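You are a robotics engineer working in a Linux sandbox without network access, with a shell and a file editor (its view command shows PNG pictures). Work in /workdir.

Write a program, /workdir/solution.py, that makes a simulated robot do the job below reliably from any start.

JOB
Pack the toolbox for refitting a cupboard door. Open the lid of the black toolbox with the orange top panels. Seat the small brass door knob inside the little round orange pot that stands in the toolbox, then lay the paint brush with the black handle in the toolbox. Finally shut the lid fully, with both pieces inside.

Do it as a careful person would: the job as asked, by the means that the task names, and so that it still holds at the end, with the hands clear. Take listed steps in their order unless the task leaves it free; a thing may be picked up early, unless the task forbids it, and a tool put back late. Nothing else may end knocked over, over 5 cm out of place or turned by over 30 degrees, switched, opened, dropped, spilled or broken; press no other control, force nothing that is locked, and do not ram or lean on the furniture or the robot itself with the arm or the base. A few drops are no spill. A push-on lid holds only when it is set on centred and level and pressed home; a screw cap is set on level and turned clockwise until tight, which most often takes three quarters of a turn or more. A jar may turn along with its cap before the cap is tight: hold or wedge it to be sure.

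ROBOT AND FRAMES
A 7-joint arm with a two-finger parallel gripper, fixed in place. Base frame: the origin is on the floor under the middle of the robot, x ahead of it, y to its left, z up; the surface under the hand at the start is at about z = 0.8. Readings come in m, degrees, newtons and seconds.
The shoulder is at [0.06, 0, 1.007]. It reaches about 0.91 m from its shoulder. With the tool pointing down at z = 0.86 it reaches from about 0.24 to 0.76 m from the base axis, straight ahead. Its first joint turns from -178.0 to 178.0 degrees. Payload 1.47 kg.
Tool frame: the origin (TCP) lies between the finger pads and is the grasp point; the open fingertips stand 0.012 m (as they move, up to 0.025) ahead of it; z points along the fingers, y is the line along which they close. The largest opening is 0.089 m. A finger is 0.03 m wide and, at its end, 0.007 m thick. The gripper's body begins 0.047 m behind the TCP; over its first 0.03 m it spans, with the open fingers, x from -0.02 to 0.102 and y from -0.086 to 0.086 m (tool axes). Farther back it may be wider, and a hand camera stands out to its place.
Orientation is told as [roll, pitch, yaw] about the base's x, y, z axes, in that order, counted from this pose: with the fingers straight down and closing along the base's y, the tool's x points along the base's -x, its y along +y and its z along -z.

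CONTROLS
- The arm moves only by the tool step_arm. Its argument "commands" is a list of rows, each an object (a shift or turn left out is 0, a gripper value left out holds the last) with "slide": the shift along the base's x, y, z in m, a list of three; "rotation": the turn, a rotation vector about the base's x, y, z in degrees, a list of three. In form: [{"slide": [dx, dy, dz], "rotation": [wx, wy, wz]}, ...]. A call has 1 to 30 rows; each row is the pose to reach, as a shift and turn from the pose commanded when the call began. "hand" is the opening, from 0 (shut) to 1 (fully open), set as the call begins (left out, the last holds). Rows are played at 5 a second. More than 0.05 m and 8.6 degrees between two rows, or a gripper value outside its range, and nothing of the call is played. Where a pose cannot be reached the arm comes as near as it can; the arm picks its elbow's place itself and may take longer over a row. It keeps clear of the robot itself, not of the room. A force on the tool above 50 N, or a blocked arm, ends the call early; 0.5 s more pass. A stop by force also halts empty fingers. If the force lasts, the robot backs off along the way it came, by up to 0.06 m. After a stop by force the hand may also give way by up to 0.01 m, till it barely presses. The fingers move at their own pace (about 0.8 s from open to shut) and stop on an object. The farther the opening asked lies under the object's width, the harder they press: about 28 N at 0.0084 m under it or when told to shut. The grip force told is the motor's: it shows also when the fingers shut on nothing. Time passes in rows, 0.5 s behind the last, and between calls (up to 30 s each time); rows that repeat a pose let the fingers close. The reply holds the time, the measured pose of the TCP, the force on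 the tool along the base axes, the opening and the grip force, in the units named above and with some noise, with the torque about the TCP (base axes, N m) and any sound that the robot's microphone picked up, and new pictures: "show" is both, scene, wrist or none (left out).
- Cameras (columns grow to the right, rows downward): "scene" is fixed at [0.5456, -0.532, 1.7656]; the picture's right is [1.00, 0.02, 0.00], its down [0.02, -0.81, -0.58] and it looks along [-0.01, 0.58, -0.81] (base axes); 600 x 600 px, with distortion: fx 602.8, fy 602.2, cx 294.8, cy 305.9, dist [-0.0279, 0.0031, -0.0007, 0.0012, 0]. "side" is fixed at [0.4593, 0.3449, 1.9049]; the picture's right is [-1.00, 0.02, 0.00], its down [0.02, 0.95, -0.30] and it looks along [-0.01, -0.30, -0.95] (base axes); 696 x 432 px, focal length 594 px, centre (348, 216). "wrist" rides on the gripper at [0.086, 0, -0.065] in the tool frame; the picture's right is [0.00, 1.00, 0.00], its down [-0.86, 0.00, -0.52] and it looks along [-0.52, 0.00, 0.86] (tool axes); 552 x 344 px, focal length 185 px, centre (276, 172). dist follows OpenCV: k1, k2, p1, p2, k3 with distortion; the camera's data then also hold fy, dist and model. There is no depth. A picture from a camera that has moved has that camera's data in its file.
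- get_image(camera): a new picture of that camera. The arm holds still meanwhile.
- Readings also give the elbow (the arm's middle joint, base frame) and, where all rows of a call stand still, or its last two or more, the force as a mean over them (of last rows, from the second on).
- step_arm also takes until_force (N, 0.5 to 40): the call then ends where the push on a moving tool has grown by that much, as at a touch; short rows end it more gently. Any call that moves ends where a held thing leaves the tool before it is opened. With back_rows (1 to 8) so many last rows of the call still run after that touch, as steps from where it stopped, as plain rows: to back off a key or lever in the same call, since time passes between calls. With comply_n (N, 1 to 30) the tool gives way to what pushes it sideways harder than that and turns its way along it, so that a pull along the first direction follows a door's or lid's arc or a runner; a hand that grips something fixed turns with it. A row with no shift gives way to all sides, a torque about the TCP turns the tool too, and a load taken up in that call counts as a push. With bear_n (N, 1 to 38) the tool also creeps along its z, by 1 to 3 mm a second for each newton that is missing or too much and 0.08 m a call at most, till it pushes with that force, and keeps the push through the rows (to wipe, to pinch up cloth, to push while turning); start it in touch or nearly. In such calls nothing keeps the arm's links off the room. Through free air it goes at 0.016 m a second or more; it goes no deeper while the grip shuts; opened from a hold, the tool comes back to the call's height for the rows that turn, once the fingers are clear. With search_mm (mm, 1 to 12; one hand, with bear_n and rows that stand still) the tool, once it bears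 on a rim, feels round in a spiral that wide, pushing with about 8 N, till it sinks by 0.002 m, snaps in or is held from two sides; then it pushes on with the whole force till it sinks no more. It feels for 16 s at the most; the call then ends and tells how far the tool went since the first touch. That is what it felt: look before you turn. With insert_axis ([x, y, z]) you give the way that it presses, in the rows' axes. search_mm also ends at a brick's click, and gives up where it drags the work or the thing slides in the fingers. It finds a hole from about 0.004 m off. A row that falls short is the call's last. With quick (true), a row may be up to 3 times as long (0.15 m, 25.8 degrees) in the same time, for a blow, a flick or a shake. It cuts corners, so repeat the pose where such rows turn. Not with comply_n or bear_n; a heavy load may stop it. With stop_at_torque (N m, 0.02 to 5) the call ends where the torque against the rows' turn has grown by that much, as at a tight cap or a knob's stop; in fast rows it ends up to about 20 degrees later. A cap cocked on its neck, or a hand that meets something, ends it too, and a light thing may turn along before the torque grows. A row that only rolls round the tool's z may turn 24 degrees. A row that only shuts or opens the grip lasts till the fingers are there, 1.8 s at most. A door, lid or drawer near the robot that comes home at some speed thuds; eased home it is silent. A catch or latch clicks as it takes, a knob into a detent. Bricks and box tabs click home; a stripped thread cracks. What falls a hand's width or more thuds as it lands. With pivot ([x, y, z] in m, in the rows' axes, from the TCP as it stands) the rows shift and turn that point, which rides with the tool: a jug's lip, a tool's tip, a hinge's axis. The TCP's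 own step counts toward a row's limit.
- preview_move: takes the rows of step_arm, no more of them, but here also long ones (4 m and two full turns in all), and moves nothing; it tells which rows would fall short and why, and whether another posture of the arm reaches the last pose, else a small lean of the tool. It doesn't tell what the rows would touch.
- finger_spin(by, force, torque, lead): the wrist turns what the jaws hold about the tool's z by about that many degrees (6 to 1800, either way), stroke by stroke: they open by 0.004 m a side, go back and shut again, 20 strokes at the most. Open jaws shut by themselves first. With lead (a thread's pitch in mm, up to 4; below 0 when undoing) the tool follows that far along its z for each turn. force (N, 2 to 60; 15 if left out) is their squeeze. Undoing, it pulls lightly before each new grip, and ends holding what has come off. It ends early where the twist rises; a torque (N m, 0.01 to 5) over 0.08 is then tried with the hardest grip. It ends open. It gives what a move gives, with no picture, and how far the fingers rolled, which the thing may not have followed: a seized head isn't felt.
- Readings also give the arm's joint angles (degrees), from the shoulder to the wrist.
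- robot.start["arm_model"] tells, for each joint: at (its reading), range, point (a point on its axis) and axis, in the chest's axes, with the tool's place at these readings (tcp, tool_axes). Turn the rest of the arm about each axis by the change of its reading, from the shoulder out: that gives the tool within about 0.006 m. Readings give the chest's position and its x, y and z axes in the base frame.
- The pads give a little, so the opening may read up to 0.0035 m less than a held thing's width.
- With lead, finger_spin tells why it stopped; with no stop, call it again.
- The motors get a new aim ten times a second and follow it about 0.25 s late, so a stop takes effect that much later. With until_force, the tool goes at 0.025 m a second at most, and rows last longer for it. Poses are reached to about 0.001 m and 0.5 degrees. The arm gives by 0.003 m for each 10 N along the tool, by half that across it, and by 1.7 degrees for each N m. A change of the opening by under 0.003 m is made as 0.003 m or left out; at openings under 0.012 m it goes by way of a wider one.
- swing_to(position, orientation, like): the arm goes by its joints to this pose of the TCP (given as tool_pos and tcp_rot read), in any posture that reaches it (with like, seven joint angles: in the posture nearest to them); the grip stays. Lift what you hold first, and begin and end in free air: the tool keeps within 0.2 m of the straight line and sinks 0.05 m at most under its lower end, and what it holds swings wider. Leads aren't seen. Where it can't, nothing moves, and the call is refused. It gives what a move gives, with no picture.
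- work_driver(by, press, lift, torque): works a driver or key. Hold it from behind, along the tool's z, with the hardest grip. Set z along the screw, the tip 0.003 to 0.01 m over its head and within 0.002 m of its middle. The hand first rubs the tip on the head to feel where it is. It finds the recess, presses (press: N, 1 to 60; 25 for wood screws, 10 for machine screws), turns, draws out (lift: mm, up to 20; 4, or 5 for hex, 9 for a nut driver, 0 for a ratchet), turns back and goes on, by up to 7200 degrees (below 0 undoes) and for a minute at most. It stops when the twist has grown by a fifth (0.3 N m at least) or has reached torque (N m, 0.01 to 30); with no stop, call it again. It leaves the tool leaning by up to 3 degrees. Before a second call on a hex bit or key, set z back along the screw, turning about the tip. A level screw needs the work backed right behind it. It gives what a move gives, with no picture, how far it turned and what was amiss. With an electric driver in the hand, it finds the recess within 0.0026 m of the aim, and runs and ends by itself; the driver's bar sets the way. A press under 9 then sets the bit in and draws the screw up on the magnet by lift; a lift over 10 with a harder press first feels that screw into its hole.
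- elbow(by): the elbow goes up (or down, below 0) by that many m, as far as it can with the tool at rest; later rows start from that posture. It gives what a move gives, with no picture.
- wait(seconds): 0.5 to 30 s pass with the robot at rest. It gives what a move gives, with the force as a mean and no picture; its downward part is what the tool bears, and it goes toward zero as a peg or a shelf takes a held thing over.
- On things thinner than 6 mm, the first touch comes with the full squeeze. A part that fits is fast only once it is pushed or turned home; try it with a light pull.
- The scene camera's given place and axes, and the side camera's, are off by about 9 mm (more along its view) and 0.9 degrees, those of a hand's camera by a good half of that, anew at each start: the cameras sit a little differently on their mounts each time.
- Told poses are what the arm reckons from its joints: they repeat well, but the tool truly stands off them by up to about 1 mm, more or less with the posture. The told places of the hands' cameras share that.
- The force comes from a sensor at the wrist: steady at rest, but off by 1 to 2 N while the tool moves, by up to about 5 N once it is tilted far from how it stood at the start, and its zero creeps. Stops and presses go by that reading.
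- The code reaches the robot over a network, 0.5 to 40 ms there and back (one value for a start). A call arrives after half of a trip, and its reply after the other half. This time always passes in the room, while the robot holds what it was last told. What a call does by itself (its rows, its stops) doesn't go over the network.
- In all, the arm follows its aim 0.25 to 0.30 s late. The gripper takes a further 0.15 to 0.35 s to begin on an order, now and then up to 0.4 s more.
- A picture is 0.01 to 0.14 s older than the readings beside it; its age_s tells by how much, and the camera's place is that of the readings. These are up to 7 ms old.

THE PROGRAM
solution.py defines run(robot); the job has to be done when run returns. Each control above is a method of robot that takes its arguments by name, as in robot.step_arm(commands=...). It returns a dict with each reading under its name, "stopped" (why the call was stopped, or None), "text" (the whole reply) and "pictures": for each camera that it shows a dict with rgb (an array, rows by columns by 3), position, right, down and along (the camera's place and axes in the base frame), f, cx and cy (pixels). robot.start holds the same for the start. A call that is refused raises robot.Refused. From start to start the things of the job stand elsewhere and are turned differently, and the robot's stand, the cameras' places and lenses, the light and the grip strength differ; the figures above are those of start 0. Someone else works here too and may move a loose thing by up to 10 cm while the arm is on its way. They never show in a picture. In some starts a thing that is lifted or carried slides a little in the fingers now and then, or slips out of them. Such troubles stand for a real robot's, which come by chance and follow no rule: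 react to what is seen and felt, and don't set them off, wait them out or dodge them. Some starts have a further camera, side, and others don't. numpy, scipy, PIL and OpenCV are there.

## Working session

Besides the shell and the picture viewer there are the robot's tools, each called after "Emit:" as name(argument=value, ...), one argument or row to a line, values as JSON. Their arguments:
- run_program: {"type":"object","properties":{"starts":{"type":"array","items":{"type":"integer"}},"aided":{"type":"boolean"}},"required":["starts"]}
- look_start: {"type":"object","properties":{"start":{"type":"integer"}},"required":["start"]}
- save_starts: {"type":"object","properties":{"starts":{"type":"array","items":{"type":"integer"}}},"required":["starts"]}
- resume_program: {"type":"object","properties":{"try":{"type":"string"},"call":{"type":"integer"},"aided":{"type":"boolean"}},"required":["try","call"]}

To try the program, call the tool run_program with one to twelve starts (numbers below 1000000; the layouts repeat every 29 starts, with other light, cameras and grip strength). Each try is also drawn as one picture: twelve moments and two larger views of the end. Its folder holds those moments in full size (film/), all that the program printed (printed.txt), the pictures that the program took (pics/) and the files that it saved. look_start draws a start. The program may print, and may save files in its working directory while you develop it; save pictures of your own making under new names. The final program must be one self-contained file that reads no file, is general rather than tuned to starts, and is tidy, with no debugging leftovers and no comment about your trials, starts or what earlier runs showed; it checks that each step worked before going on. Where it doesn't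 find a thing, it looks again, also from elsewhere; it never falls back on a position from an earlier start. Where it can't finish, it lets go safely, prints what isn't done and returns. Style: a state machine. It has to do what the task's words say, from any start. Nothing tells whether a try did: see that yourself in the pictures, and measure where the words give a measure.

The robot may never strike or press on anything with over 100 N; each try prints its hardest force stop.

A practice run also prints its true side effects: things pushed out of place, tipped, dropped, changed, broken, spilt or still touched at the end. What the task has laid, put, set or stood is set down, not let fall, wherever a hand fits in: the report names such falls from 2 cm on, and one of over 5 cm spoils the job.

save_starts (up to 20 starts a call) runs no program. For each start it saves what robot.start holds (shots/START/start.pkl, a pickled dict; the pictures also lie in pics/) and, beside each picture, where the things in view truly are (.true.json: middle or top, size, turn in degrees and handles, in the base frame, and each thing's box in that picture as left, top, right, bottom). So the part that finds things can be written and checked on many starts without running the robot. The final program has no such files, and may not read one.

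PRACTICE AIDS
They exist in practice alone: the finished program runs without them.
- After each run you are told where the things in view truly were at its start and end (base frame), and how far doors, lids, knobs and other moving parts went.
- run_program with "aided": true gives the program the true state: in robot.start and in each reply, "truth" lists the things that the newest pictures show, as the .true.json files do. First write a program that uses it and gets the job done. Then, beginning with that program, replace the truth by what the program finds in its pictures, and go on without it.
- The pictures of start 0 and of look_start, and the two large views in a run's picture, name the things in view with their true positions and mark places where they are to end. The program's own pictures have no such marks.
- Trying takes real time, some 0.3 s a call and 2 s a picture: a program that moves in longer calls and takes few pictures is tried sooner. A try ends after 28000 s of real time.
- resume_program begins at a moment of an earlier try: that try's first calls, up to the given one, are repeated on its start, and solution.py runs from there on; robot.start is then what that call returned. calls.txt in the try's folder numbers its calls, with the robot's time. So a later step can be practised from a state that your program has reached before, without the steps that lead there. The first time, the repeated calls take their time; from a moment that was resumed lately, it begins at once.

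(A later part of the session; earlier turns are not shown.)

```bash
cd /workdir/my; cat src/h_plan.py
```

```text
# ---------------------------------------------------------------- ways to work the lid

HANDLE_OPENING = 0.027
HANDLE_DEPTH = fingertip(HANDLE_THICKNESS) - 0.010
STAND_OFF = 0.035
LEANS = rad([-30, -15, 0, 15, 30, 42, 54, 64])


def handle_pose(box, grip, back=0.0):
    """Tool pose on the handle. grip: shift along the bar, side of the camera, lean along the bar, and the lean
    across it with the lid shut and open; between those the bar rolls in the fingers."""
    shift, side, along, shut, opened = grip
    axes = box.lid_axes() @ turn([1, 0, 0], shut + (opened - shut) * box.lid / LID_OPEN) @ hand_frame(side, along)
    bar = box.on_lid(HANDLE + np.multiply.outer(shift, [1, 0, 0]))
    return bar - (HANDLE_DEPTH + back) * axes[..., 2], axes


def handle_station(box, grips, back=0.0, opening=HANDLE_OPENING):
    return (*handle_pose(box, grips, back), {"opening": opening, "box": box, "close": True, "on_handle": True})


def plan_swing(room, now=None):
    """The grip for swinging the lid by its handle, and the postures before it with the lid open and shut; or None."""
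    grips = np.array(combinations([0, -0.025, 0.025], [0, np.pi], LEANS, rad([-45, -25, 0, 25, 45]),
                                  rad([-20, 0, 20, 35, 45, 54])))
    shift, _, along, shut, opened = grips
    cost = 6 * np.abs(shift) + 0.5 * along ** 2 + 0.3 * (shut ** 2 + opened ** 2) + 0.25 * np.abs(opened - shut)
    stations = [handle_station(room.box.with_lid(LID_OPEN), grips, back) for back in (0, STAND_OFF, 0)]
    stations += [handle_station(room.box.with_lid(lid), grips, 0, HANDLE_THICKNESS) for lid in rad([85, 65, 45, 22])]
    stations += [handle_station(room.box.with_lid(0.0), grips, back) for back in (0, STAND_OFF)]
    found = motions(room, stations, cost, now, swivels=(0, 35, -35, 70, -70))
    return (grips[:, found[0][0]], found[0][1][1], found[0][1][-1]) if found else None


# ---------------------------------------------------------------- ways to slide the toolbox

SLIDE_STEP = np.array([0.016, 0.016, rad(5)])
SLIDE_SCALE = np.array([1.0, 1.0, 0.24])
TWIST = rad(18)


def awkwardness(poses):
    """How far box poses lie, in degrees, outside those that let the arm reach round the lid and all of the floor.

    The lid must not open straight away from the robot, nor stand straight between it and the box.
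    """
    offset = poses[:, :2] - SHOULDER[:2]
    distance = np.linalg.norm(offset, axis=1)
    hinge = np.degrees(np.abs(wrap(poses[:, 2] + np.pi / 2 - np.arctan2(offset[:, 1], offset[:, 0]))))
    least = np.interp(distance, [0.35, 0.5, 0.6, 0.7, 0.8], [30, 52, 66, 76, 90])
    most = np.interp(distance, [0.5, 0.6, 0.75, 0.8], [170, 138, 128, 115])
    return np.maximum(np.maximum(least - hinge, hinge - most), 0) + 300 * np.maximum(np.abs(distance - 0.54) - 0.2, 0)


def slide_tree(box, clearance, depth):
    """Poses that the box can be slid to without touching anything or leaving the bench.

    Returns a lattice of poses, the cost of getting to each, and the pose that each is best reached from.
    """
    index = np.indices((29, 29, 53)).reshape(3, -1).T
    poses, start = box.pose() + (index - [14, 14, 26]) * SLIDE_STEP, len(index) // 2
    x, y = combinations(np.linspace(-1, 1, 29), np.linspace(-1, 1, 17))
    edge = np.column_stack([x * HALF_LENGTH, y * HALF_WIDTH, 0 * x])[np.maximum(np.abs(x), np.abs(y)) == 1]
    gap = read_map(clearance, place_points(poses, edge)).min(1)
    support = read_map(depth, place_points(poses, np.array([[0, 0, 0], [0, 0.05, 0]]))).min(1)
    free = (gap > min(0.006, gap[start] - 0.002)) & (support > min(0.08, support[start] - 0.002))
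    toll = 1 + 3 * ramp(gap, 0.03, 0.0) ** 2
    links = []
    for step in np.indices((3, 3, 3)).reshape(3, -1).T[:13] - 1:
        a = np.flatnonzero(free & ((index + step >= 0) & (index + step <= index[-1])).all(1))
        b = a + step @ [29 * 53, 53, 1]
        length = np.linalg.norm(step * SLIDE_STEP * SLIDE_SCALE) * (toll[a] + toll[b]) / 2
        links.append(np.column_stack([length, a, b])[free[b]])
    length, a, b = np.vstack(links).T
    graph = sparse.csr_matrix((length, (a.astype(int), b.astype(int))), shape=(len(index),) * 2)
    cost, parents = dijkstra(graph, directed=False, indices=start, return_predecessors=True)
    return poses, cost + 0.03 * toll, parents


def slide_courses(box, clearance, depth):
    """Yields courses (rows of poses) that take the box to where it is easier to work at, the most promising first."""
    poses, cost, parents = slide_tree(box, clearance, depth)
    cost, tried = cost + 0.02 * awkwardness(poses), box.pose()
    for _ in range(30):
        cost[np.linalg.norm((poses - tried) * SLIDE_SCALE, axis=1) < 0.03] = np.inf
        chain = [cost.argmin()]
        if np.isinf(cost[chain[0]]):
            return
        while parents[chain[-1]] >= 0:
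            chain.append(parents[chain[-1]])
        course, tried = poses[chain[::-1]], poses[chain[0]]
        course[1:-1] = (course[:-2] + 2 * course[1:-1] + course[2:]) / 4
        yield course


def plan_drag(room, course, now):
    """The grip and first posture for leading the shut box along a course by its handle, or None."""
    grips = np.array(combinations([0.0], [0, np.pi], LEANS, rad([0, -15, 15, -30, 30, -45, 45]), [0.0]))
    cost = grips[2] ** 2 + 2 * grips[3] ** 2
    ahead = course + np.outer(np.sign(np.gradient(course[:, 2]).round(2)), [0, 0, TWIST])
    stations = [handle_station(Toolbox(*course[0]), grips, back) for back in (STAND_OFF, 0)]
    stations += [handle_station(Toolbox(*pose), grips, 0, HANDLE_THICKNESS) for pose in ahead[1:]]
    stations += [handle_station(Toolbox(*course[-1]), grips, back) for back in (0, STAND_OFF)]
    found = motions(room, stations, cost, now, swivels=(0, 35, -35, 70, -70))
    return (grips[:, found[0][0]], found[0][1][0]) if found else None


# ---------------------------------------------------------------- ways to pick and place

PITCHES = rad([-42, -30, -20, -10, 0, 10, 20, 30, 42, 54, 64])


class Move:
    """A planned reach: the tool's pose at the thing, the place above it, and the arm's posture there."""

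    def __init__(self, stations, index, track, cost, **details):
        self.place, self.axes = (part[index] for part in stations[0][:2])
        self.above, self.opening = stations[-1][0][index], stations[0][2]["opening"]
        self.posture, self.cost = track[-1], cost
        self.__dict__.update({name: values[index] for name, values in details.items()})

    def resembles(self, other, within=0.02):
        return np.linalg.norm(self.place - other.place) < within and np.trace(self.axes.T @ other.axes) > 2.6


def reaches(room, place, axes, opening, lift, cost, now, **details):
    """The straight reaches down to these tool poses that the arm can make, cheapest first."""
    arguments = {"opening": opening, "close": True}
    stations = [(place + share * lift, axes, arguments) for share in (0, 0.45, 1)]
    return [Move(stations, *found, **details) for found in motions(room, stations, cost, now) if np.isfinite(found[2])]


def tip_drop(axes, opening):
    """How far the lowest corner of the fingertips lies below their middle."""
    return 0.015 * np.abs(axes[..., 2, 0]) + (opening / 2 + 0.007) * np.abs(axes[..., 2, 1])


def pick_lift(floor, axes):
    return 0.14 * UP if floor > BENCH else 0.09 * unit(1.5 * UP - axes[..., 2])


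def mismatch_cost(places, pitch, weight):
    """Cost of the best of these ways to set a thing down, for each pitch of the hand that it is picked with."""
    costs, pitches = np.array([(np.inf, 0)] + [(move.cost, move.pitch) for move in places]).T
    change = pitches - pitch[:, None]
    return np.where(np.abs(change) < rad(35), costs + weight * change ** 2, np.inf).min(1)


class Piece:
    """A thing to be handled: where it was last seen, and how far it has got."""

    def __init__(self, parkings):
        self.thing, self.near, self.doubted = None, np.array([0.55, 0.0, BENCH]), np.zeros(3)
        self.stowed = self.abandoned = False
        self.fetches, self.parkings_left = 0, parkings
        self.failed = []

    def untried(self, moves):
        """The moves, with those that are like one that failed put last."""
        return sorted(moves, key=lambda move: move.cost + 2 * sum(map(move.resembles, self.failed)))

    def plan_pick(self, room, places=None, now=None):
        """The best way to take the piece, or None; given places, it has to suit one of them.

        Where a mapped thing stands too close, the fingers may feel their way down beside it.
        """
        moves = self.picks(room, self.thing, places, now)
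        if not moves and read_map(distance_map(SHOULDER, room.heights > LOW_THINGS), self.thing.points()).min() < 0.03:
            moves = self.picks(room.without(self.thing.points(), 0.025), self.thing, places, now)
            for move in moves:
                move.cost -= 60 * min(room.hand_gap(move.place[None], move.axes[None], move.opening, close=True)[0], 0)
        return self.untried(moves)[0] if moves else None

    def attitudes(self, grasp):
        """Ways to stand the piece as it is held, best first: the thing, and the tool's place and axes on it."""
        return [(self.thing, grasp.place, grasp.axes)]

    def plan_parking(self, room, bench, clearance, grasp, now):
        """A way to put the piece, so held, on a bare part of the bench where it can be taken with the lid open."""
        opened = room.with_box(room.box.with_lid(LID_OPEN))
        clearance = np.minimum(clearance, distance_map(SHOULDER, bench.cords | (room.box.footprint_distance(GRID) < 0.015)))
        spots = GRID[::3, ::3][(bench.bare & (bench.depth > 0.04) & (np.abs(GRID_RADIUS - 0.55) < 0.25))[::3, ::3]]
        index, spin = combinations(np.arange(len(spots)), rad(np.arange(0, 360, 20)))
        poses, places = np.column_stack([spots[index, :2], spin]), self.places(opened)
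        for thing, place, axes in self.attitudes(grasp):
            points = place_points(poses, thing.points()[::4] - thing.place)
            gap = np.minimum(read_map(clearance, points), read_map(bench.depth, points) - 0.015).min(1)
            free, gap = poses[gap > 0.012], gap[gap > 0.012]
            place = place_points(free, (place - thing.place + (BENCH + 0.001) * UP)[None])[:, 0]
            axes = turn(UP, free[:, 2]) @ axes
            cost = (ramp(gap, 0.05, 0.0) + 2 * ramp(opened.box.distances(place + 0.2 * UP)[0], 0.22, 0.0)
                    + 8 * np.maximum(np.abs(np.linalg.norm((place - SHOULDER)[:, :2], axis=1) - 0.5) - 0.12, 0)
                    + np.linalg.norm(place - grasp.place, axis=1))
            chosen = []
            for move in self.untried(reaches(room, place, axes, grasp.opening, pick_lift(BENCH, axes), cost, now, pose=free)):
                if len(chosen) < 16 and not any(move.resembles(other, 0.07) for other in chosen):
                    move.thing = thing.moved([*move.pose[:2], BENCH], move.pose[2])
                    move.cost += min([pick.cost for pick in self.picks(opened, move.thing, places, None)] + [np.inf])
                    chosen.append(move)
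            chosen = [move for move in self.untried(chosen) if np.isfinite(move.cost)]
            if chosen:
                return chosen[0]
        return None


class KnobPiece(Piece):
    name, widths, slack = "the knob", (0.024, 0.049), 0.012
    find = staticmethod(find_knob)

    def recheck(self, first, second, box, grey):
        """How far the knob lies off its place in a second view; None if it has gone."""
        seen = find_knob(second, self.thing.place, 0.03, box, grey)
        if seen is None or seen.upright != self.thing.upright or np.linalg.norm(seen.place - self.thing.place) > 0.012:
            return None
        return seen.place - self.thing.place

    def picks(self, room, knob, places, now):
        """Ways to take the knob by its head. If it lies, the best ones lean in from the head's end, to stand it up."""
        facing, pitch, roll, aside = combinations(rad(np.arange(0, 360, 15)), PITCHES, rad([0, -12, 12, -24, 24]), [0, -0.009, 0.009])
        heading = facing + (knob.heading or 0)
        axes = hand_frame(heading, pitch, roll)
        cost = 0.5 * pitch ** 2 + 0.3 * np.maximum(-pitch, 0) + 12 * roll ** 2 + 120 * np.abs(aside)
        if knob.upright:
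            point, opening = (KNOB_HEAD - 0.005 * bool(self.failed)) * UP, 0.056
            cost += 0 if places is None else mismatch_cost(places, pitch, 2.0)
        else:
            point, opening = KNOB_WIDTH / 2 * UP + 0.004 * level(knob.heading), 0.06
            rights = (np.cos(facing) > 0.99) & (pitch < rad(-15)) | (np.cos(facing) < -0.99) & (pitch > rad(50))
            cost += 3 * ~rights + 3 * np.sin(2 * facing) ** 2
        depth = np.minimum((point[2] - 0.002 - tip_drop(axes, KNOB_WIDTH)) / -axes[:, 2, 2], 0.007)
        place = knob.place + point + aside[:, None] * level(heading) - (fingertip(KNOB_WIDTH) - depth)[:, None] * axes[..., 2]
        return reaches(room, place, axes, opening, pick_lift(knob.place[2], axes), cost, now, pitch=pitch)

    def attitudes(self, grasp):
        """A knob that has fallen over is stood up again if the grip allows that; a little tilt rights itself."""
        knob, stood = self.thing, []
        for tilt in [] if knob.upright or abs(grasp.axes[:, 1] @ level(knob.heading)) > 0.3 else rad([90, 76]):
            spin = turn(np.cross(level(knob.heading), UP), tilt)
            grip = spin @ (grasp.place - knob.place - KNOB_WIDTH / 2 * UP)
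            stood.append((Round(KNOB, knob.place), knob.place + 0.018 * UP + grip, spin @ grasp.axes))
        return stood + super().attitudes(grasp)

    def places(self, room, grasp=None, now=None):
        """Ways to hold the knob in the pot's mouth. As long as the pot has not been seen, either end of the box will do."""
        ends = [-0.6 * HALF_LENGTH, 0.6 * HALF_LENGTH] if room.pot is None else [room.pot.place[0]]
        x, heading, pitch, roll = combinations(ends, room.box.yaw + rad(np.arange(0, 360, 15)), PITCHES, rad([0, -10, 10, -20, 20]))
        pot = room.box.to_base(np.column_stack([x, 0 * x + (0 if room.pot is None else room.pot.place[1]), 0 * x + FLOOR]))
        axes, tip = hand_frame(heading, pitch, roll), fingertip(KNOB_WIDTH)
        middle = apply(axes, 0.004 * UP if grasp is None else grasp.load[0, :3] * [1, 0, 1] - tip * UP)
        tips = pot - middle * [1, 1, 0] + (POT_HEIGHT + 0.002 + tip_drop(axes, KNOB_WIDTH + 0.006))[:, None] * UP
        cost = 1.5 * pitch ** 2 + 5 * roll ** 2 + (0 if grasp is None else 4 * (pitch - grasp.pitch) ** 2)
        return reaches(room, tips - tip * axes[..., 2], axes, KNOB_WIDTH + 0.006, 0.125 * UP, cost, now, pitch=pitch)


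class PotPiece(Piece):
    """A pot that lies on its side is taken by its two ends, tilted past its tipping point and let down on its base."""
    name, widths, slack = "the pot", (0.036, 0.05), 0.012
    REACH = fingertip(POT_HEIGHT) + 0.011

    def picks(self, room, pot, places, now):
        side, pitch = combinations(rad([90, -90]), PITCHES)
        axes = hand_frame(pot.heading + side, pitch)
        cost = pitch ** 2 + [min([move.cost for move in places if move.side == s] + [np.inf]) for s in side]
        place = pot.place + POT_RADIUS * UP - self.REACH * axes[..., 2]
        return reaches(room.without_pot(), place, axes, POT_HEIGHT + 0.02, 0.15 * UP, cost, now, side=side)

    def places(self, room, grasp=None, now=None):
        """Ways to tip the pot over so that it comes to stand as near to where it lay as there is room."""
        room, shifts = room.without_pot(), np.arange(-0.04, 0.041, 0.008)
        x, y, heading, tilt = combinations(shifts, shifts, rad(np.arange(0, 360, 15)), rad([44, 52, 60]))
        spot, tilted = room.pot.place + np.column_stack([x, y, 0 * x]), turn(UP, heading) @ turn([0, -1, 0], tilt)
        middle = spot + POT_RADIUS * level(heading) + apply(tilted, [POT_HEIGHT / 2, 0, POT_RADIUS])
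        held = middle[:, None] + np.swapaxes(tilted @ (POT - POT_HEIGHT / 2 * UP)[:, ::-1].T, 1, 2)
        spare = room.floor_spare(np.concatenate([held, spot[:, None] + POT], 1))
        index, side, pitch = combinations(np.flatnonzero(spare > 0.002), rad([90, -90]) if grasp is None else [grasp.side], PITCHES[:-2])
        axes = room.box.axes @ tilted[index] @ hand_frame(side, pitch)
        cost = (30 * np.hypot(x, y) + 3 * (rad(60) - tilt) + ramp(spare, 0.012, 0))[index] + pitch ** 2
        place = room.box.to_base(middle[index]) - self.REACH * axes[..., 2]
        return reaches(room, place, axes, POT_HEIGHT + 0.008, -0.17 * axes[..., 2], cost, now, side=side)


class BrushPiece(Piece):
    name, widths, slack = "the brush", (0.01, 0.027), 0.022
    find = staticmethod(find_brush)
    GRIPS = list(zip(*combinations([-0.035, -0.06, -0.085], [0, np.pi])))
    WIDTH, RELEASE = 0.021, 0.027

    def recheck(self, first, second, box, grey):
        return np.zeros(3) if looks_the_same(first, second, self.thing) else None

    def picks(self, room, brush, places, now):
        """Ways to take the brush by its handle; a grip is a place along the brush and the side of the camera."""
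        grip, pitch, roll = combinations(range(len(self.GRIPS)), PITCHES, rad([0, -8, 8, -16, 16, -24, 24, -32, 32]))
        along, side = np.array(self.GRIPS)[grip].T
        axes = hand_frame(brush.yaw + side, pitch, roll)
        depth = (BRUSH_THICKNESS / 2 - 0.001 - tip_drop(axes, self.RELEASE)) / -axes[:, 2, 2]
        point = brush.place + along[:, None] * brush.axes[:, 0] + BRUSH_THICKNESS / 2 * UP
        place = point - (fingertip(self.WIDTH) - depth)[:, None] * axes[..., 2]
        cost = 0.8 * pitch ** 2 + 8 * roll ** 2 + 8 * (along.max() - along)
        for i in range(len(self.GRIPS) if places is not None else 0):
            cost[grip == i] += mismatch_cost([move for move in places if move.grip == i], pitch[grip == i], 8.0)
        return reaches(room, place, axes, 0.034, pick_lift(brush.place[2], axes), cost, now, grip=grip, pitch=pitch, depth=depth)

    def places(self, room, grasp=None, now=None):
        """Ways to lay the brush on the box's floor, as it is held or else with any grip."""
        if grasp is None:
            return [move for grip in range(len(self.GRIPS)) for move in self.lays(room, grip, PITCHES, 0.004, 0.0, now)]
        changes = rad([0, -10, 10, -20, 20, -34, 34])
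        return self.lays(room, grasp.grip, grasp.pitch + changes, grasp.depth, 8 * changes ** 2, now)

    def lays(self, room, grip, pitches, depth, pitch_cost, now):
        (along, side), (beds, spare) = self.GRIPS[grip], brush_beds(room)
        bed, which, roll = combinations(range(len(beds)), range(len(pitches)), rad([0, -7, 7, -14, 14, -21, 21]))
        yaw, pitch = room.box.yaw + beds[bed, 2], pitches[which]
        axes = hand_frame(yaw + side, pitch, roll)
        height = np.maximum(BRUSH_THICKNESS / 2 + 0.02 * np.abs(roll), tip_drop(axes, self.RELEASE) - depth * axes[:, 2, 2])
        point = room.box.to_base(beds[bed] * [1, 1, 0]) + along * level(yaw) + (FLOOR + height)[:, None] * UP
        place = point - (fingertip(self.WIDTH) - depth) * axes[..., 2]
        cost = (0.5 * pitches ** 2 + pitch_cost)[which] + 3 * roll ** 2 + 1.5 * ramp(spare[bed], 0.018, 0) ** 2
        return reaches(room, place, axes, self.RELEASE, 0.145 * UP, cost, now, pitch=pitch, grip=grip + 0 * bed, bed=beds[bed])


def brush_beds(room):
    """Poses in the box's frame where the brush lies free on the floor, and their room to spare."""
    beds = np.column_stack(combinations(np.arange(-0.075, 0.076, 0.025), np.arange(-0.064, 0.065, 0.004),
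                                        rad(np.add.outer([0, 180], [0, -7, 7, -15, 15, -25, 25]))))
    spare = room.floor_spare(place_points(beds, brush_outline() + (FLOOR + 0.015) * UP))
    return beds[spare > 0.005], spare[spare > 0.005]
```

```bash
cd /workdir/my; cat src/j_job.py src/x_dev.py
```

```text
# ---------------------------------------------------------------- the job

SURVEY_ARCS = ((0.33, 1.25, 20, (-90, 66), 7), (0.62, 1.2, 28, (79, -77), 7), (0.42, 1.17, -2, (-70, 70), 5))
MOST_VISITS = {"survey": 3, "shut_lid": 8, "return_box": 7, "stow": 12, "park": 8, "recover": 24}


class Job:
    """State machine for the job: each state is a method that returns the next one, and a setback leads to recover."""

    def __init__(self, robot):
        self.room = Room()
        self.arm = Arm(robot, self.room)
        self.knob, self.brush, self.pot = KnobPiece(parkings=4), BrushPiece(parkings=2), PotPiece(parkings=0)
        self.grey = self.bench = self.piece = self.grasp = self.way_out = self.slide = None
        self.inspected, self.trails, self.visits = False, [], Counter()

    @property
    def box(self):
        return self.room.box

    def pending(self):
        return [piece for piece in (self.knob, self.brush) if not piece.stowed and not piece.abandoned]

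    def loose(self):
        """The pieces that are known to lie about on the bench."""
        return [piece.thing for piece in (self.knob, self.brush) if piece.thing and not piece.stowed]

    def run(self):
        state = self.survey
        while state is not None:
            name = state.__name__
            self.visits[name] += 1
            if self.visits[name] > MOST_VISITS.get(name, 60):
                state = self.finish
            log('STATE', state.__name__)
            try:
                state = state()
            except (Setback, self.arm.robot.Refused) as setback:
                print("%s: %s" % (name, setback))
                log('SETBACK', name, setback)
                state = self.recover

    def choose(self):
        """Picks the next state from how things stand."""
        if self.box.lid and not self.inspected and not (self.grasp and self.piece is self.pot):
            return self.inspect
        if self.grasp:
            return self.stow if self.box.lid else self.park
        self.piece = next(iter(self.pending()), None)
        if not self.box.lid:
            return self.prepare if self.piece else self.return_box if self.trails else self.finish
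        if self.piece is self.knob and not self.room.pot.upright:
            return self.fetch_pot
        return self.fetch if self.piece else self.shut_lid

    def recover(self):
        """Gets the hand clear after a setback, feels what it still holds, and has the toolbox looked at again."""
        arm = self.arm
        if self.grasp and not arm.holds(self.piece.widths[0]):
            self.piece.near, self.piece.thing = arm.tcp * [1, 1, 0] + BENCH * UP, None
            self.grasp = arm.load = None
        self.back_out()
        self.inspected = False
        if self.bench is None:
            return self.survey
        return self.choose if self.grasp or self.box.lid else self.locate_box

    def finish(self):
        """Lets go of whatever is still held, and tells what is not done."""
        arm = self.arm
        if self.grasp:
            arm.move(arm.place * [1, 1, 0] + (BENCH + 0.03) * UP, until_force=4)
            arm.set_opening(self.grasp.opening)
            arm.move(arm.place + 0.13 * UP, until_force=10)
        undone = ["%s is not packed" % piece.name for piece in (self.knob, self.brush) if not piece.stowed]
        undone += ["the lid is not shut"] * bool(self.box and self.box.lid)
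        undone += ["the toolbox is not back in its place"] * bool(self.trails)
        print("Not done: %s." % ", ".join(undone) if undone else "The toolbox is packed and shut.")

    # ------------------------------------------------------------ looking

    def survey(self):
        """Photographs the bench from three arcs above it, finds the toolbox and maps the other things."""
        arm, views = self.arm, []
        side, shift = (1 if arm.tcp[1] < 0 else -1), (0, 14, -14)[self.visits["survey"] - 1]
        for radius, height, pitch, span, count in SURVEY_ARCS:
            for azimuth in rad(np.linspace(*span, count) + shift)[::side]:
                place = SHOULDER * [1, 1, 0] + radius * level(azimuth) + height * UP
                _, q = postures(place[None], hand_frame(azimuth, rad(pitch))[None], (0,))
                if len(q):
                    arm.travel(q[np.abs(q[:, 6]).argmin()])
                    views.append(arm.photo())
        box = find_shut_box(views)
        if box is not None:
            box, arm.mount_error = fit_box(views, box, arm.mount_error)
        if box is None:
            raise Setback("the toolbox was not found")
        self.room.box = box
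        close = self.look_at_lid(box)
        fitted, arm.mount_error = fit_box(views + close, box, arm.mount_error)
        box = self.room.box = facing_right_way(views + close, fitted or box)
        self.grey = np.nanmedian(mosaic(views, box.on_lid(lid_samples()[1])[None])[0], 0)
        around, middle = past_the_box(views, box), np.array([0.3, 0, BENCH])
        for seed in knob_candidates(around, middle + 0.026 * UP, 0.9, self.grey)[:1]:
            self.knob.thing = Round(KNOB, seed - 0.026 * UP)
        self.brush.thing = next(iter(brush_candidates(around, middle, 0.9, self.grey)), None)
        self.room.set_heights(map_heights(views, box, self.knob.thing, self.grey))
        self.bench = Bench(views, box, self.loose(), self.room.heights, self.grey)
        return self.choose

    def look_at_lid(self, box):
        return [self.arm.look(box.on_lid(HANDLE * [0, 0.8, 0.7]), 0.27, headings, box.lid_axes())
                for headings in ([90, -90, 60, -60, 120, -120], [35, -35, 145, -145, 0, 180])]

    def locate_box(self):
        """Measures where the toolbox stands and whether its lid is open or shut."""
        for lid in (self.box.lid, LID_OPEN - self.box.lid):
            views = self.look_at_lid(self.box.with_lid(lid))
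            box = search_panels(views, self.box.with_lid(lid))
            box = box and fit_box(views, box, free_lid=True)[0]
            log('located', box and (box.pose() - self.box.pose(), np.degrees(box.lid)))
            if box is not None:
                ajar, self.room.box = not lid and box.lid > rad(2), box.with_lid(lid)
                if not lid:
                    self.room.box = facing_right_way(views, self.box, 2.0)
                return self.open_lid if ajar else self.choose
        raise Setback("the toolbox does not show where it was")

    def inspect(self):
        """Looks into the open toolbox: where the pot and the other things lie, and which pieces are in."""
        box, room = self.box, self.room
        views = [self.arm.look(box.to_base([x, -0.01, FLOOR]), 0.3) for x in (-0.09, 0.09)]
        pot = find_pot(views, box, self.grey)
        if pot is None:
            views += [self.arm.look(box.to_base([x, -0.01, FLOOR]), 0.26, [90, -90], box.axes) for x in (0.14, -0.14)]
            pot = find_pot(views, box, self.grey)
        if pot is None:
            self.visits["pot missing"] += 1
            if self.visits["pot missing"] < 4:
                return self.locate_box
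            print("the pot was not found")
            self.knob.abandoned = self.brush.abandoned = True
            return self.finish if self.grasp else self.shut_lid
        room.pot = pot.moved(box.to_local(pot.place), -box.yaw)
        if not self.grasp:
            self.knob.stowed = pot.upright and knob_share(views, pot, self.grey) > 0.08
            self.brush.stowed = brush_in_box(views, box, self.grey)
        room.contents = find_contents(views, box, pot, self.grey)
        log('pot', room.pot.place, pot.upright, 'share', knob_share(views, pot, self.grey), 'brush', self.brush.stowed)
        self.inspected = True
        return self.choose

    def search(self, piece):
        """Looks for a piece where it was last known, then ever farther off. Returns the view that shows it, or None."""
        near = piece.near if piece.thing is None else piece.thing.place
        spots = GRID[::24, ::24][((distance_map(near, self.bench.depth > 0) < 0.3) & (np.abs(GRID_RADIUS - 0.6) < 0.35))[::24, ::24]]
        spots = spots[np.argsort(np.linalg.norm(spots - near, axis=1))]
        for spot in [near, *spots[:24]]:
            for _ in range(2):
                try:
                    view = self.arm.look(spot + 0.02 * UP, 0.28)
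                except Setback:
                    break
                piece.thing = piece.find(view, spot, 0.2, self.box, self.grey)
                log('search', piece.name, spot, piece.thing and (piece.thing.place, getattr(piece.thing, 'heading', None)))
                if piece.thing is None:
                    break
                if np.linalg.norm(piece.thing.place - spot) < 0.07:
                    return view
                spot = piece.thing.place
        piece.thing, piece.abandoned = None, True
        print("%s was not found" % piece.name)
        return None

    # ------------------------------------------------------------ making room to work

    def difficulty(self, box):
        """Cost of putting the harder piece in with the box standing so; infinite if any step is out of reach."""
        shut, opened = (self.room.with_box(box.with_lid(lid)) for lid in (0.0, LID_OPEN))
        if not plan_swing(shut) or not all(piece.plan_pick(shut if piece.parkings_left else opened) for piece in self.pending()):
            return np.inf
        return max(min([move.cost for move in piece.places(opened)] + [np.inf]) for piece in self.pending())

    def better_place(self):
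        """A course that slides the box to where the work is easier, if it needs that and there is one."""
        best, least = None, self.difficulty(self.box)
        if least > 2.2:
            for course in slide_courses(self.box, self.bench.clearance(self.loose()), self.bench.depth):
                cost = self.difficulty(Toolbox(*course[-1]))
                if cost < least - 0.3 and plan_drag(self.room, course, self.arm.q):
                    best, least = course, cost
                if least < 1.3:
                    break
        return best

    def prepare(self):
        """With the lid shut: decides whether the box or a piece has to be shifted before the lid is opened."""
        for piece in self.pending():
            if piece.thing is None:
                self.search(piece)
            elif self.visits["prepare"] > 9 or not piece.plan_pick(self.room.with_box(Toolbox(9.0, 9.0, 0.0))):
                piece.abandoned = True
                print("%s is out of reach" % piece.name)
        if not self.pending():
            return self.choose
        self.slide = self.better_place()
        if self.slide is not None:
            return self.slide_box
        opened = self.room.with_box(self.box.with_lid(LID_OPEN))
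        for self.piece in self.pending():
            direct = self.piece.plan_pick(opened, self.piece.places(opened))
            log('direct', self.piece.name, direct and direct.cost)
            if self.piece.parkings_left and (direct is None or direct.cost > 4):
                grasp = self.piece.plan_pick(self.room)
                if grasp and self.parking(grasp):
                    return self.fetch
                self.piece.parkings_left = 0
                return self.prepare
        return self.open_lid

    def parking(self, grasp):
        if not self.piece.parkings_left:
            return None
        others = [thing for thing in self.loose() if thing is not self.piece.thing]
        return self.piece.plan_parking(self.room, self.bench, self.bench.clearance(others), grasp, self.arm.q)

    def slide_box(self):
        self.trails.append([self.box.pose()])
        self.drag(self.slide, self.trails[-1])
        return self.locate_box

    def return_box(self):
        """Slides the box back the way it came."""
        trail = np.array(self.trails[-1])
        trail[:, 2] += self.box.yaw + wrap(trail[-1, 2] - self.box.yaw) - trail[-1, 2]
        distances = np.linalg.norm((trail - self.box.pose()) * SLIDE_SCALE, axis=1)
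        if distances[0] < 0.02:
            self.trails.pop()
            return self.choose
        self.drag(np.vstack([self.box.pose(), trail[:max(distances.argmin(), 1)][::-1]]), [])
        return self.locate_box

    def drag(self, course, trail):
        """Leads the shut box along a course by its handle, and notes the poses reached in the trail.

        The box lags behind a turning hand; the handle then pries the fingers apart, which tells by how much.
        """
        arm, plan = self.arm, plan_drag(self.room, course, self.arm.q)
        if plan is None:
            raise Setback("the arm cannot lead the toolbox there")
        grip, posture = plan
        log('drag', len(course), course[0], course[-1], np.degrees(grip))
        self.take_handle(grip, posture)
        snug, lead, start_axes = arm.set_opening(0), 0.0, tool_axes(arm.reading)
        yaw = course[0, 2]
        try:
            for pose in course[1:]:
                for _ in range(4):
                    lead = lead if (pose[2] - yaw) * lead > 0 and abs(pose[2] - yaw) > rad(1) else 0.0
                    self.room.box = Toolbox(*pose)
                    place, axes = handle_pose(self.box, grip)
                    if not arm.move(place, turn(UP, lead) @ axes, until_force=18):
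                        raise Setback("the toolbox does not slide freely")
                    lag = np.arcsin(np.clip((arm.opening - snug) / 0.03, 0, 0.6)) * np.sign(-arm.reading["ft_torque"][2])
                    yaw = pose[2] + wrap(course[0, 2] + turn_about_up(tool_axes(arm.reading), start_axes) - lag - pose[2])
                    log('   ', np.degrees([pose[2], yaw, lead, lag]), arm.reading["ft_torque"])
                    lead += pose[2] - yaw
                    if abs(lead) > 2 * TWIST:
                        raise Setback("the toolbox does not turn")
                    if abs(pose[2] - yaw) < rad(3):
                        break
                trail.append(pose)
        finally:
            self.room.box = Toolbox(*self.box.pose()[:2], yaw)
            arm.move(arm.place, handle_pose(self.box, grip)[1])
            self.release_handle()

    # ------------------------------------------------------------ the lid

    def back_out(self):
        """Withdraws the hand from close work."""
        way_out, self.way_out = self.way_out, None
        if way_out is not None:
            self.arm.move(way_out, step=0.015 if self.grasp else 0.03)

    def take_handle(self, grip, posture):
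        arm = self.arm
        arm.set_opening(HANDLE_OPENING)
        arm.travel(posture)
        self.way_out = arm.place
        if not lid_in_place(arm.photo(), self.box):
            raise Setback("the handle is not where it was")
        if not arm.move(*handle_pose(self.box, grip), until_force=10):
            raise Setback("the fingers met something short of the handle")
        if abs(arm.set_opening(0.011) - HANDLE_THICKNESS) > 0.004:
            arm.set_opening(HANDLE_OPENING)
            raise Setback("the fingers missed the handle")

    def release_handle(self):
        self.arm.set_opening(HANDLE_OPENING)
        self.way_out = self.arm.place - STAND_OFF * self.arm.axes[:, 2]
        self.back_out()

    def swing_lid(self, goal):
        """Swings the lid by its handle, easing it home; if it is held up on the way, it is taken back."""
        arm, box, plan = self.arm, self.box, plan_swing(self.room, self.arm.q)
        if plan is None:
            raise Setback("the arm cannot swing the lid")
        grip, when_open, when_shut = plan
        log('grip', np.round(grip * [1000, 57.3, 57.3, 57.3, 57.3]))
        self.take_handle(grip, when_shut if goal else when_open)
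        angles = np.linspace(box.lid, goal, 21)
        if not goal:
            angles = np.r_[angles[:-1], rad(np.linspace(4.5, -0.5, 11))]
        poses = [handle_pose(box.with_lid(lid), grip) for lid in angles]
        arrived = arm.follow(poses[1:], until_force=22)
        reached = np.argmin([np.linalg.norm(place - arm.tcp) for place, _ in poses])
        arrived = arrived or abs(angles[reached] - goal) < rad(4)
        if not arrived and arm.opening > HANDLE_THICKNESS - 0.004:
            arm.follow(poses[reached::-1], until_force=22)
        else:
            self.room.box = box.with_lid(LID_OPEN * (angles[reached] > rad(80)))
        self.release_handle()
        self.inspected = False
        if not arrived:
            raise Setback("the lid did not swing freely")

    def open_lid(self):
        self.swing_lid(LID_OPEN)
        return self.choose if lid_in_place(self.arm.photo(), self.box) else self.locate_box

    def shut_lid(self):
        try:
            self.swing_lid(0.0)
        except Setback as setback:
            print("shut_lid: %s" % setback)
            self.back_out()
        return self.locate_box

    # ------------------------------------------------------------ the pieces

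    def fetch(self):
        """Takes the next piece. If the open lid is in the way of that, it is shut again to make room."""
        arm, piece = self.arm, self.piece
        places = piece.places(self.room) if self.box.lid else None
        if self.box.lid and not places:
            return self.shut_lid
        piece.fetches += 1
        piece.abandoned = piece.fetches > 9
        view = None if piece.abandoned else self.search(piece)
        if view is None:
            return self.choose
        move = piece.plan_pick(self.room, places, arm.q)
        if move is None:
            piece.abandoned = piece.thing.place[2] > BENCH
            return self.shut_lid if self.box.lid and not piece.abandoned else self.choose
        arm.travel(move.posture)
        arm.set_opening(move.opening)
        shift = piece.recheck(view, arm.photo(), self.box, self.grey)
        log('pick', piece.name, move.place, 'pitch/roll', np.degrees([move.pitch, np.arcsin(move.axes[2, 1])]), 'cost %.1f' % move.cost, getattr(move, 'grip', ''), shift)
        if shift is None and np.linalg.norm(piece.thing.place - piece.doubted) > 0.008:
            piece.doubted = piece.thing.place
            raise Setback("%s is not where it was" % piece.name)
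        self.take(move, 0 if shift is None else shift)
        return self.choose

    def fetch_pot(self):
        """Takes the pot if it lies on its side, after a look at each end to tell its mouth from its base."""
        arm, box, room = self.arm, self.box, self.room
        piece = self.piece = self.pot
        ends = [room.pot.moved(box.to_base(room.pot.place), box.yaw + spin) for spin in (0, np.pi)]
        views = [arm.look(end.place + 0.04 * UP, 0.22, surface=turn(level(end.heading + np.pi / 2), rad(30))) for end in ends]
        piece.thing = ends[np.argmax([hollowness(view, end) for view, end in zip(views, ends)])]
        log('hollow', [hollowness(view, end) for view, end in zip(views, ends)], np.degrees(piece.thing.heading - box.yaw))
        piece.fetches += 1
        move = piece.plan_pick(room, piece.places(room), arm.q)
        if move is None or piece.fetches > 4:
            print("the pot cannot be stood up")
            self.knob.abandoned = True
        else:
            arm.travel(move.posture)
            arm.set_opening(move.opening)
            self.take(move)
        return self.choose

    def take(self, move, shift=0):
        """Reaches down, shuts the fingers on the piece and lifts it."""
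        arm, piece = self.arm, self.piece
        balls, move.thing, self.way_out = piece.thing.balls(), piece.thing, move.above
        move.load = np.column_stack([(balls[:, :3] - move.place) @ move.axes, balls[:, 3]])
        down = arm.move(move.place + shift, move.axes, until_force=6) or arm.tcp[2] < move.place[2] + 0.004
        if not down or not piece.widths[0] < arm.set_opening(0) < piece.widths[1]:
            arm.set_opening(move.opening)
            piece.failed.append(move)
            raise Setback("the fingers did not get hold of %s" % piece.name)
        self.grasp, arm.load = move, move.load
        self.back_out()
        self.check_hold()

    def check_hold(self):
        if not self.arm.holds(self.piece.widths[0]):
            raise Setback("%s slipped out of the fingers" % self.piece.name)

    def set_down(self, move, must_touch=False):
        """Lowers the held piece, feeling for a touch, and lets go if it has got as low as it should."""
        arm, piece = self.arm, self.piece
        self.way_out = move.above
        if arm.move(move.place + 0.035 * UP, move.axes, until_force=8):
            arm.move(move.place - (0.009 if must_touch else 0.003) * UP, step=0.003, until_force=4)
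        self.check_hold()
        log('short of place', arm.tcp - move.place)
        if arm.tcp[2] > move.place[2] + piece.slack or must_touch and not arm.stopped:
            piece.failed.append(move)
            raise Setback("%s did not come down where it should" % piece.name)
        arm.set_opening(arm.opening + 0.006)
        self.grasp = arm.load = None
        self.back_out()

    def stow(self):
        """Seats the knob in the pot, or puts the brush or the pot on the floor of the box."""
        arm, piece = self.arm, self.piece
        moves = piece.untried(piece.places(self.room, self.grasp, arm.q))
        if not moves or piece is self.knob and not piece.thing.upright and self.parking(self.grasp):
            return self.park
        arm.travel(moves[0].posture)
        self.check_hold()
        pot = find_pot([arm.photo()], self.box, self.grey) if piece is self.knob else None
        shift = np.zeros(3) if pot is None else self.box.to_local(pot.place) - self.room.pot.place
        if np.linalg.norm(shift) > 0.008 and pot.upright:
            self.room.pot.place = self.room.pot.place + 0.7 * shift
            return self.stow
        log('stow', pot and shift, piece.name, getattr(moves[0], 'bed', ''), np.degrees(np.arcsin(moves[0].axes[2, :2])), 'cost %.1f' % moves[0].cost)
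        self.set_down(moves[0])
        piece.near, piece.thing, self.inspected = moves[0].place * [1, 1, 0] + FLOOR * UP, None, False
        return self.choose

    def park(self):
        """Puts the held piece down where it will be easier to take."""
        piece = self.piece
        move = self.parking(self.grasp) or self.grasp
        log('park', piece.name, move.place, move.cost)
        self.arm.travel(move.posture)
        self.check_hold()
        self.set_down(move, must_touch=True)
        piece.thing, piece.parkings_left = move.thing, max(piece.parkings_left - 1, 0)
        return self.choose


def run(robot):
    Job(robot).run()


import pickle, faulthandler, time, traceback
HOME=[]; J=[]; LOG=[]; SHOTS=[]; TRUTH=[]; NOW=['']
np.set_printoptions(precision=3,suppress=True,linewidth=200)
def log(*a):
    if a[0]=='STATE':
        NOW[0]=a[1]
        if a[1]=='choose':
            if not HOME: HOME.append(J[0].box.pose())
            return
    s=' '.join(str(x) for x in a); LOG.append(s); open('log.txt','a').write(s+'\n')
class Spy:
    def __init__(s,r): s.r=r; s.start=r.start; s.Refused=r.Refused; s.n=0; s.last=r.start
    def __getattr__(s,name):
        f=getattr(s.r,name)
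        def g(**k):
            s.n+=1
            try: o=f(**k)
            except s.r.Refused as e: log('  #%d %s REFUSED %s'%(s.n,name,str(e)[:150])); raise
            if name=='get_image':
                p=dict(o['pictures']['wrist']); p['rgb']=cv2.imencode('.png',np.asarray(p['rgb']))[1]
                SHOTS.append((NOW[0],p,{x:s.last[x] for x in ('tool_pos','tcp_rot','width','joint angles')},o.get('truth'))); log('  #%d photo %d'%(s.n,len(SHOTS)-1))
            else:
                s.last=o; heard=[l for l in o['text'].split('\n') if 'heard' in l]
                if name!='swing_to' or o['stopped'] or heard:
                    log('  #%d t%.0f %s'%(s.n,o['t'],name),len(k.get('commands',[])),{a:round(b,3) for a,b in k.items() if isinstance(b,(int,float))},np.array(o['tool_pos']),'w%.4f'%o['width'],'F',np.round(o['wrist_force'],1),o['stopped'] or '',*heard)
            return o
        return g
_run=run
def run(robot):
    faulthandler.dump_traceback_later(2400,exit=True); t0=time.time(); spy=Spy(robot); J.clear(); HOME.clear(); SHOTS.clear()
    init=Job.__init__
    def keep(self,r): J.append(self); init(self,r)
    Job.__init__=keep
    try: _run(spy)
    except Exception: print(traceback.format_exc()[-700:])
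    Job.__init__=init
    j=J[0]
    pickle.dump(dict(shots=SHOTS,mount=j.arm.mount_error,box=None if j.box is None else j.box.pose(),home=HOME[0] if HOME else None,heights=j.room.heights,grey=j.grey,bench=None if j.bench is None else j.bench.__dict__),open('data.pkl','wb'))
    print('%.0f s real, %.0f sim'%(time.time()-t0,spy.last['t']))
    faulthandler.cancel_dump_traceback_later()
```

```bash
cd /workdir/my; ls /workdir/runs/022_start134; cat lg.sh ph.sh sh.py dat.py; cut -c1-210 /workdir/runs/022_start134/log.txt | sed -n 1,140p
```

```text
calls.txt
data.pkl
film
film.png
log.txt
pics
printed.txt
solution.py
#!/bin/sh
for d in "$@"; do echo "== $d"; grep -vE "photo|^    |^  #" $d/log.txt | sed 's/array//g; s/np.float64//g; s/^STATE /> /' | cut -c1-150 | tr -s ' ' | awk '/^> /{printf "%s ", $2":"; next}{print}'; echo; grep -E "heard|REFUSED|left the tool|above 50|blocked" $d/log.txt | cut -c1-160; done
#!/bin/sh
grep -E "photo|STATE|SETB" /workdir/runs/*$1/log.txt | sed -E 's/ +#[0-9]+ photo / /; s/STATE /|/' | tr -d '\n' | cut -c60-; echo
from dat import *
# sh.py dir idx... : show shots
d=glob.glob('/workdir/runs/*'+sys.argv[1])[-1]; V,D=load2(d); I=[int(a) for a in sys.argv[2:]]
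for i in I: print(i,V[i].state,[(t['name'],np.round(t['centre'],3).tolist(),{k:v for k,v in t.items() if k in('size','turn','tilt')}) for t in V[i].truth or [] if 'knob' in t['name']])
save([V[i].rgb for i in I],2)
import pickle,glob,time,sys
from sol import *
np.set_printoptions(precision=4,suppress=True,linewidth=170)
def load(d):
    V,T=pickle.load(open(d+'/data.pkl','rb')); return [View(p,{k:np.array(v) if k!='width' else v for k,v in r.items()}) for p,r in V],T
DIRS=sorted(glob.glob('/workdir/runs/015_*'))
def save(ims,cols,name='v.png'):
    H=max(i.shape[0] for i in ims);W=max(i.shape[1] for i in ims)
    ims=[np.pad(np.nan_to_num(i).clip(0,255).astype('u1'),((0,H-i.shape[0]+2),(0,W-i.shape[1]+2),(0,0))) for i in ims]
    while len(ims)%cols: ims.append(ims[0]*0)
    cv2.imwrite('/workdir/my/'+name,np.vstack([np.hstack(ims[i:i+cols]) for i in range(0,len(ims),cols)])[...,::-1])
def load2(d):
    D=pickle.load(open(d+'/data.pkl','rb')); V=[]
    for st,p,r,t in D['shots']:
        p=dict(p); p['rgb']=cv2.imdecode(p['rgb'],1); v=View(p,{k:np.array(x) if k!='width' else x for k,x in r.items()}); v.mount(D['mount']); v.state=st; v.reading=r; v.truth=t; V.append(v)
    return V,D
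def truths(V):
    T={}
    for v in V:
        for t in v.truth or []:
            T.setdefault(t['name'],[])
            if not any(np.linalg.norm(np.subtract(u['centre'],t['centre']))<.02 for u in T[t['name']]): T[t['name']].append(t)
    return T
def runs(n): return sorted(glob.glob('/workdir/runs/%03d_*'%n))
STATE survey
  #3 photo 0
  #5 photo 1
  #7 photo 2
  #9 photo 3
  #11 photo 4
  #14 photo 5
  #17 photo 6
  #20 photo 7
  #22 photo 8
  #24 photo 9
  #26 photo 10
  #28 photo 11
  #30 photo 12
  #32 photo 13
  #34 photo 14
  #36 photo 15
  #38 photo 16
  #40 photo 17
  #42 photo 18
  #45 photo 19
  #47 photo 20
STATE prepare
direct the knob 3.5812581688252405
direct the brush 4.441206685827833
STATE fetch
  #50 photo 21
search the brush [0.792 0.189 0.8  ] (array([0.794, 0.19 , 0.8  ]), None)
  #52 t74 step_arm 1 {'hand': 0.382} [0.788 0.133 0.921] w0.0338 F [-0.7  0.1 -0.1] 
  #53 photo 22
pick the brush [0.792 0.146 0.832] pitch/roll [20.  8.] cost 0.5 0 [0. 0. 0.]
  #54 t79 step_arm 3 {'until_force': 6} [0.792 0.147 0.832] w0.0338 F [-0.7 -0.3  0. ] 
  #55 t80 step_arm 1 {'hand': 0.0} [0.792 0.146 0.833] w0.0201 F [-0.1  0.3  1.4] 
  #56 t82 step_arm 6 {} [0.788 0.133 0.921] w0.0201 F [-0.1  0.  -1.6] 
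STATE park
park the brush [ 0.617 -0.206  0.833] 1.1173566213420567
  #59 t94 step_arm 2 {'until_force': 8} [ 0.617 -0.206  0.868] w0.0201 F [-0.2  0.1 -1.1] 
  #60 t97 step_arm 15 {'until_force': 4} [ 0.618 -0.206  0.833] w0.0201 F [-0.6  0.2  0.4] stopped in row 14: the force on the tool changed by as much as was asked; the commanded pose now lies on the row's line
  #61 t98 wait 0 {'seconds': 0.8} [ 0.617 -0.206  0.834] w0.0201 F [ 0.   0.2 -0.2] 
short of place [ 0.001 -0.     0.   ]
  #62 t100 step_arm 1 {'hand': 0.293} [ 0.617 -0.206  0.834] w0.0262 F [0.1 0.2 0. ] 
  #63 t101 step_arm 3 {} [ 0.617 -0.219  0.923] w0.0262 F [-0.1  0.5 -0.1] 
STATE prepare
direct the knob 3.5812581688252405
direct the brush 0.043265596078649535
STATE open_lid
grip [-25. 180. -30.   0.  20.]
  #64 t114 step_arm 1 {'hand': 0.303} [ 0.617 -0.219  0.923] w0.0262 F [-0.1  0.3 -0.3] 
  #69 photo 23
  #70 t124 step_arm 2 {'until_force': 10} [0.48  0.176 0.989] w0.0262 F [ 0.3  0.3 -0.3] 
  #71 t126 step_arm 1 {'hand': 0.124} [0.481 0.176 0.989] w0.0160 F [3.5 1.8 0.1] 
  #72 t138 step_arm 20 {'until_force': 22} [0.278 0.029 1.043] w0.0160 F [-4.4  0.1  0.9] 
  #73 t140 step_arm 1 {'hand': 0.303} [0.278 0.028 1.042] w0.0270 F [-2.6 -0.6 -0.6] 
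  #74 t141 step_arm 2 {} [ 0.265 -0.005  1.044] w0.0270 F [-2.4 -0.2 -0.3] 
  #75 photo 24
STATE inspect
  #80 t148 step_arm 1 {'hand': 1.0} [0.531 0.061 1.02 ] w0.0885 F [0.3 0.4 0.1] 
  #81 photo 25
  #83 photo 26
pot [ 0.123 -0.003  0.806] True share 0.0 brush False
STATE fetch
  #85 photo 27
search the knob [ 0.816 -0.21   0.8  ] (array([ 0.814, -0.21 ,  0.8  ]), None)
  #88 t159 step_arm 1 {'hand': 0.629} [ 0.801 -0.206  0.933] w0.0555 F [-0.3  0.1 -0.1] 
  #89 photo 28
pick the knob [ 0.815 -0.206  0.845] pitch/roll [20. 12.] cost 2.3  [-0.001 -0.003  0.   ]
  #90 t163 step_arm 3 {'until_force': 6} [ 0.814 -0.209  0.845] w0.0555 F [-0.7 -0.1  0. ] 
  #91 t165 step_arm 1 {'hand': 0.0} [ 0.814 -0.209  0.845] w0.0000 F [-0.8 -0.2 -0.3] 
  #92 t166 step_arm 1 {'hand': 0.629} [ 0.814 -0.209  0.845] w0.0555 F [-0.5 -0.3 -0.1] 
SETBACK fetch the fingers did not get hold of the knob
STATE recover
  #93 t168 step_arm 3 {} [ 0.8   -0.206  0.934] w0.0555 F [-0.7 -0.4 -0.6] 
STATE inspect
  #96 t173 step_arm 1 {'hand': 1.0} [0.555 0.085 1.02 ] w0.0885 F [ 0.7  0.2 -0.2] 
  #97 photo 29
  #99 photo 30
pot [ 0.124 -0.003  0.806] True share 0.0 brush False
STATE fetch
  #102 photo 31
search the knob [ 0.814 -0.21   0.8  ] (array([ 0.886, -0.17 ,  0.8  ]), None)
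  #104 photo 32
search the knob [ 0.886 -0.17   0.8  ] (array([ 0.886, -0.172,  0.8  ]), None)
  #107 t187 step_arm 1 {'hand': 0.629} [ 0.849 -0.163  0.923] w0.0555 F [-0.8 -0.3 -0.7] 
  #108 photo 33
pick the knob [ 0.875 -0.169  0.837] pitch/roll [42.  0.] cost 1.7  [ 0.002 -0.     0.   ]
  #109 t190 step_arm 4 {'until_force': 6} [ 0.868 -0.174  0.875] w0.0555 F [-1.1 -0.8 -0.5] stopped in row 4: the arm was blocked (forearm on something outside); the commanded pose is now the measured one
  #110 t191 step_arm 1 {'hand': 0.629} [ 0.868 -0.174  0.876] w0.0555 F [-1.2 -0.6 -0.2] 
SETBACK fetch the fingers did not get hold of the knob
STATE recover
  #111 t193 step_arm 2 {} [ 0.85  -0.161  0.923] w0.0555 F [-0.9 -0.6 -0.8] 
STATE inspect
  #115 t200 step_arm 1 {'hand': 1.0} [0.554 0.086 1.02 ] w0.0885 F [ 0.2  0.  -0.3] 
  #116 photo 34
  #118 photo 35
pot [ 0.123 -0.004  0.806] True share 1.4645199e-19 brush False
STATE fetch
  #121 photo 36
search the knob [ 0.886 -0.172  0.8  ] (array([ 0.888, -0.171,  0.8  ]), None)
  #124 t212 step_arm 1 {'hand': 0.629} [ 0.847 -0.157  0.922] w0.0555 F [-1.  -0.3 -0.7] 
  #125 photo 37
pick the knob [ 0.874 -0.166  0.837] pitch/roll [ 42. -24.] cost 3.7  [ 0.001 -0.001  0.   ]
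  #126 t217 step_arm 4 {'until_force': 6} [ 0.872 -0.17   0.854] w0.0555 F [-1.   0.2 -0.4] stopped in row 4: the arm was blocked (forearm on something outside); the commanded pose is now the measured one
  #127 t218 step_arm 1 {'hand': 0.629} [ 0.872 -0.17   0.854] w0.0555 F [-1.3  0.1 -0.5] 
SETBACK fetch the fingers did not get hold of the knob
STATE recover
  #128 t219 step_arm 3 {} [ 0.848 -0.156  0.923] w0.0555 F [-0.8 -0.4 -0.5] 
STATE inspect
  #132 t224 step_arm 1 {'hand': 1.0} [0.53  0.173 1.02 ] w0.0885 F [ 0.7 -0.3 -0.2] 
  #133 photo 38
  #135 photo 39
pot [ 0.127 -0.003  0.806] True share 5.621789e-20 brush False
STATE fetch
  #138 photo 40
search the knob [ 0.888 -0.171  0.8  ] (array([ 0.887, -0.173,  0.8  ]), None)
  #141 t235 step_arm 1 {'hand': 0.629} [ 0.852 -0.17   0.925] w0.0555 F [-1.  -0.7 -0.2] 
  #142 photo 41
pick the knob [ 0.876 -0.172  0.838] pitch/roll [30. 24.] cost 3.6  [0.001 0.002 0.   ]
  #143 t238 step_arm 4 {'until_force': 6} [ 0.87  -0.172  0.872] w0.0555 F [-1.  -0.2 -0.3] stopped in row 4: the arm was blocked (forearm on something outside); the commanded pose is now the measured one
  #144 t240 step_arm 1 {'hand': 0.629} [ 0.87  -0.173  0.872] w0.0555 F [-1.1 -0.4 -0.4] 
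SETBACK fetch the fingers did not get hold of the knob
STATE recover
  #145 t241 step_arm 2 {} [ 0.853 -0.171  0.925] w0.0555 F [-1.  -0.2 -0.7] 
STATE inspect
  #149 t247 step_arm 1 {'hand': 1.0} [0.554 0.085 1.02 ] w0.0885 F [0.1 0.1 0.3] 
  #150 photo 42
  #152 photo 43
pot [ 0.126 -0.003  0.806] True share 7.981981e-21 brush False
STATE fetch
  #155 photo 44
search the knob [ 0.887 -0.173  0.8  ] (array([ 0.886, -0.172,  0.8  ]), None)
  #158 t259 step_arm 1 {'hand': 0.629} [ 0.85  -0.163  0.924] w0.0555 F [-1.3  0.1 -0.4] 
  #159 photo 45
pick the knob [ 0.875 -0.169  0.837] pitch/roll [42.  0.] cost 1.7  [ 0. -0.  0.]
  #160 t263 step_arm 3 {'until_force': 6} [ 0.867 -0.172  0.873] w0.0555 F [-1.1 -0.5 -0.6] stopped in row 3: the arm was blocked (forearm on something outside); the commanded pose is now the measured one
  #161 t264 step_arm 1 {'hand': 0.629} [ 0.867 -0.172  0.875] w0.0555 F [-1.1 -0.4 -0.1] 
SETBACK fetch the fingers did not get hold of the knob
STATE recover
  #162 t265 step_arm 2 {} [ 0.851 -0.161  0.923] w0.0555 F [-1.1 -0.7 -0.4] 
STATE inspect
  #166 t273 step_arm 1 {'hand': 1.0} [0.531 0.173 1.02 ] w0.0885 F [ 0.6  0.1 -0.2] 
```

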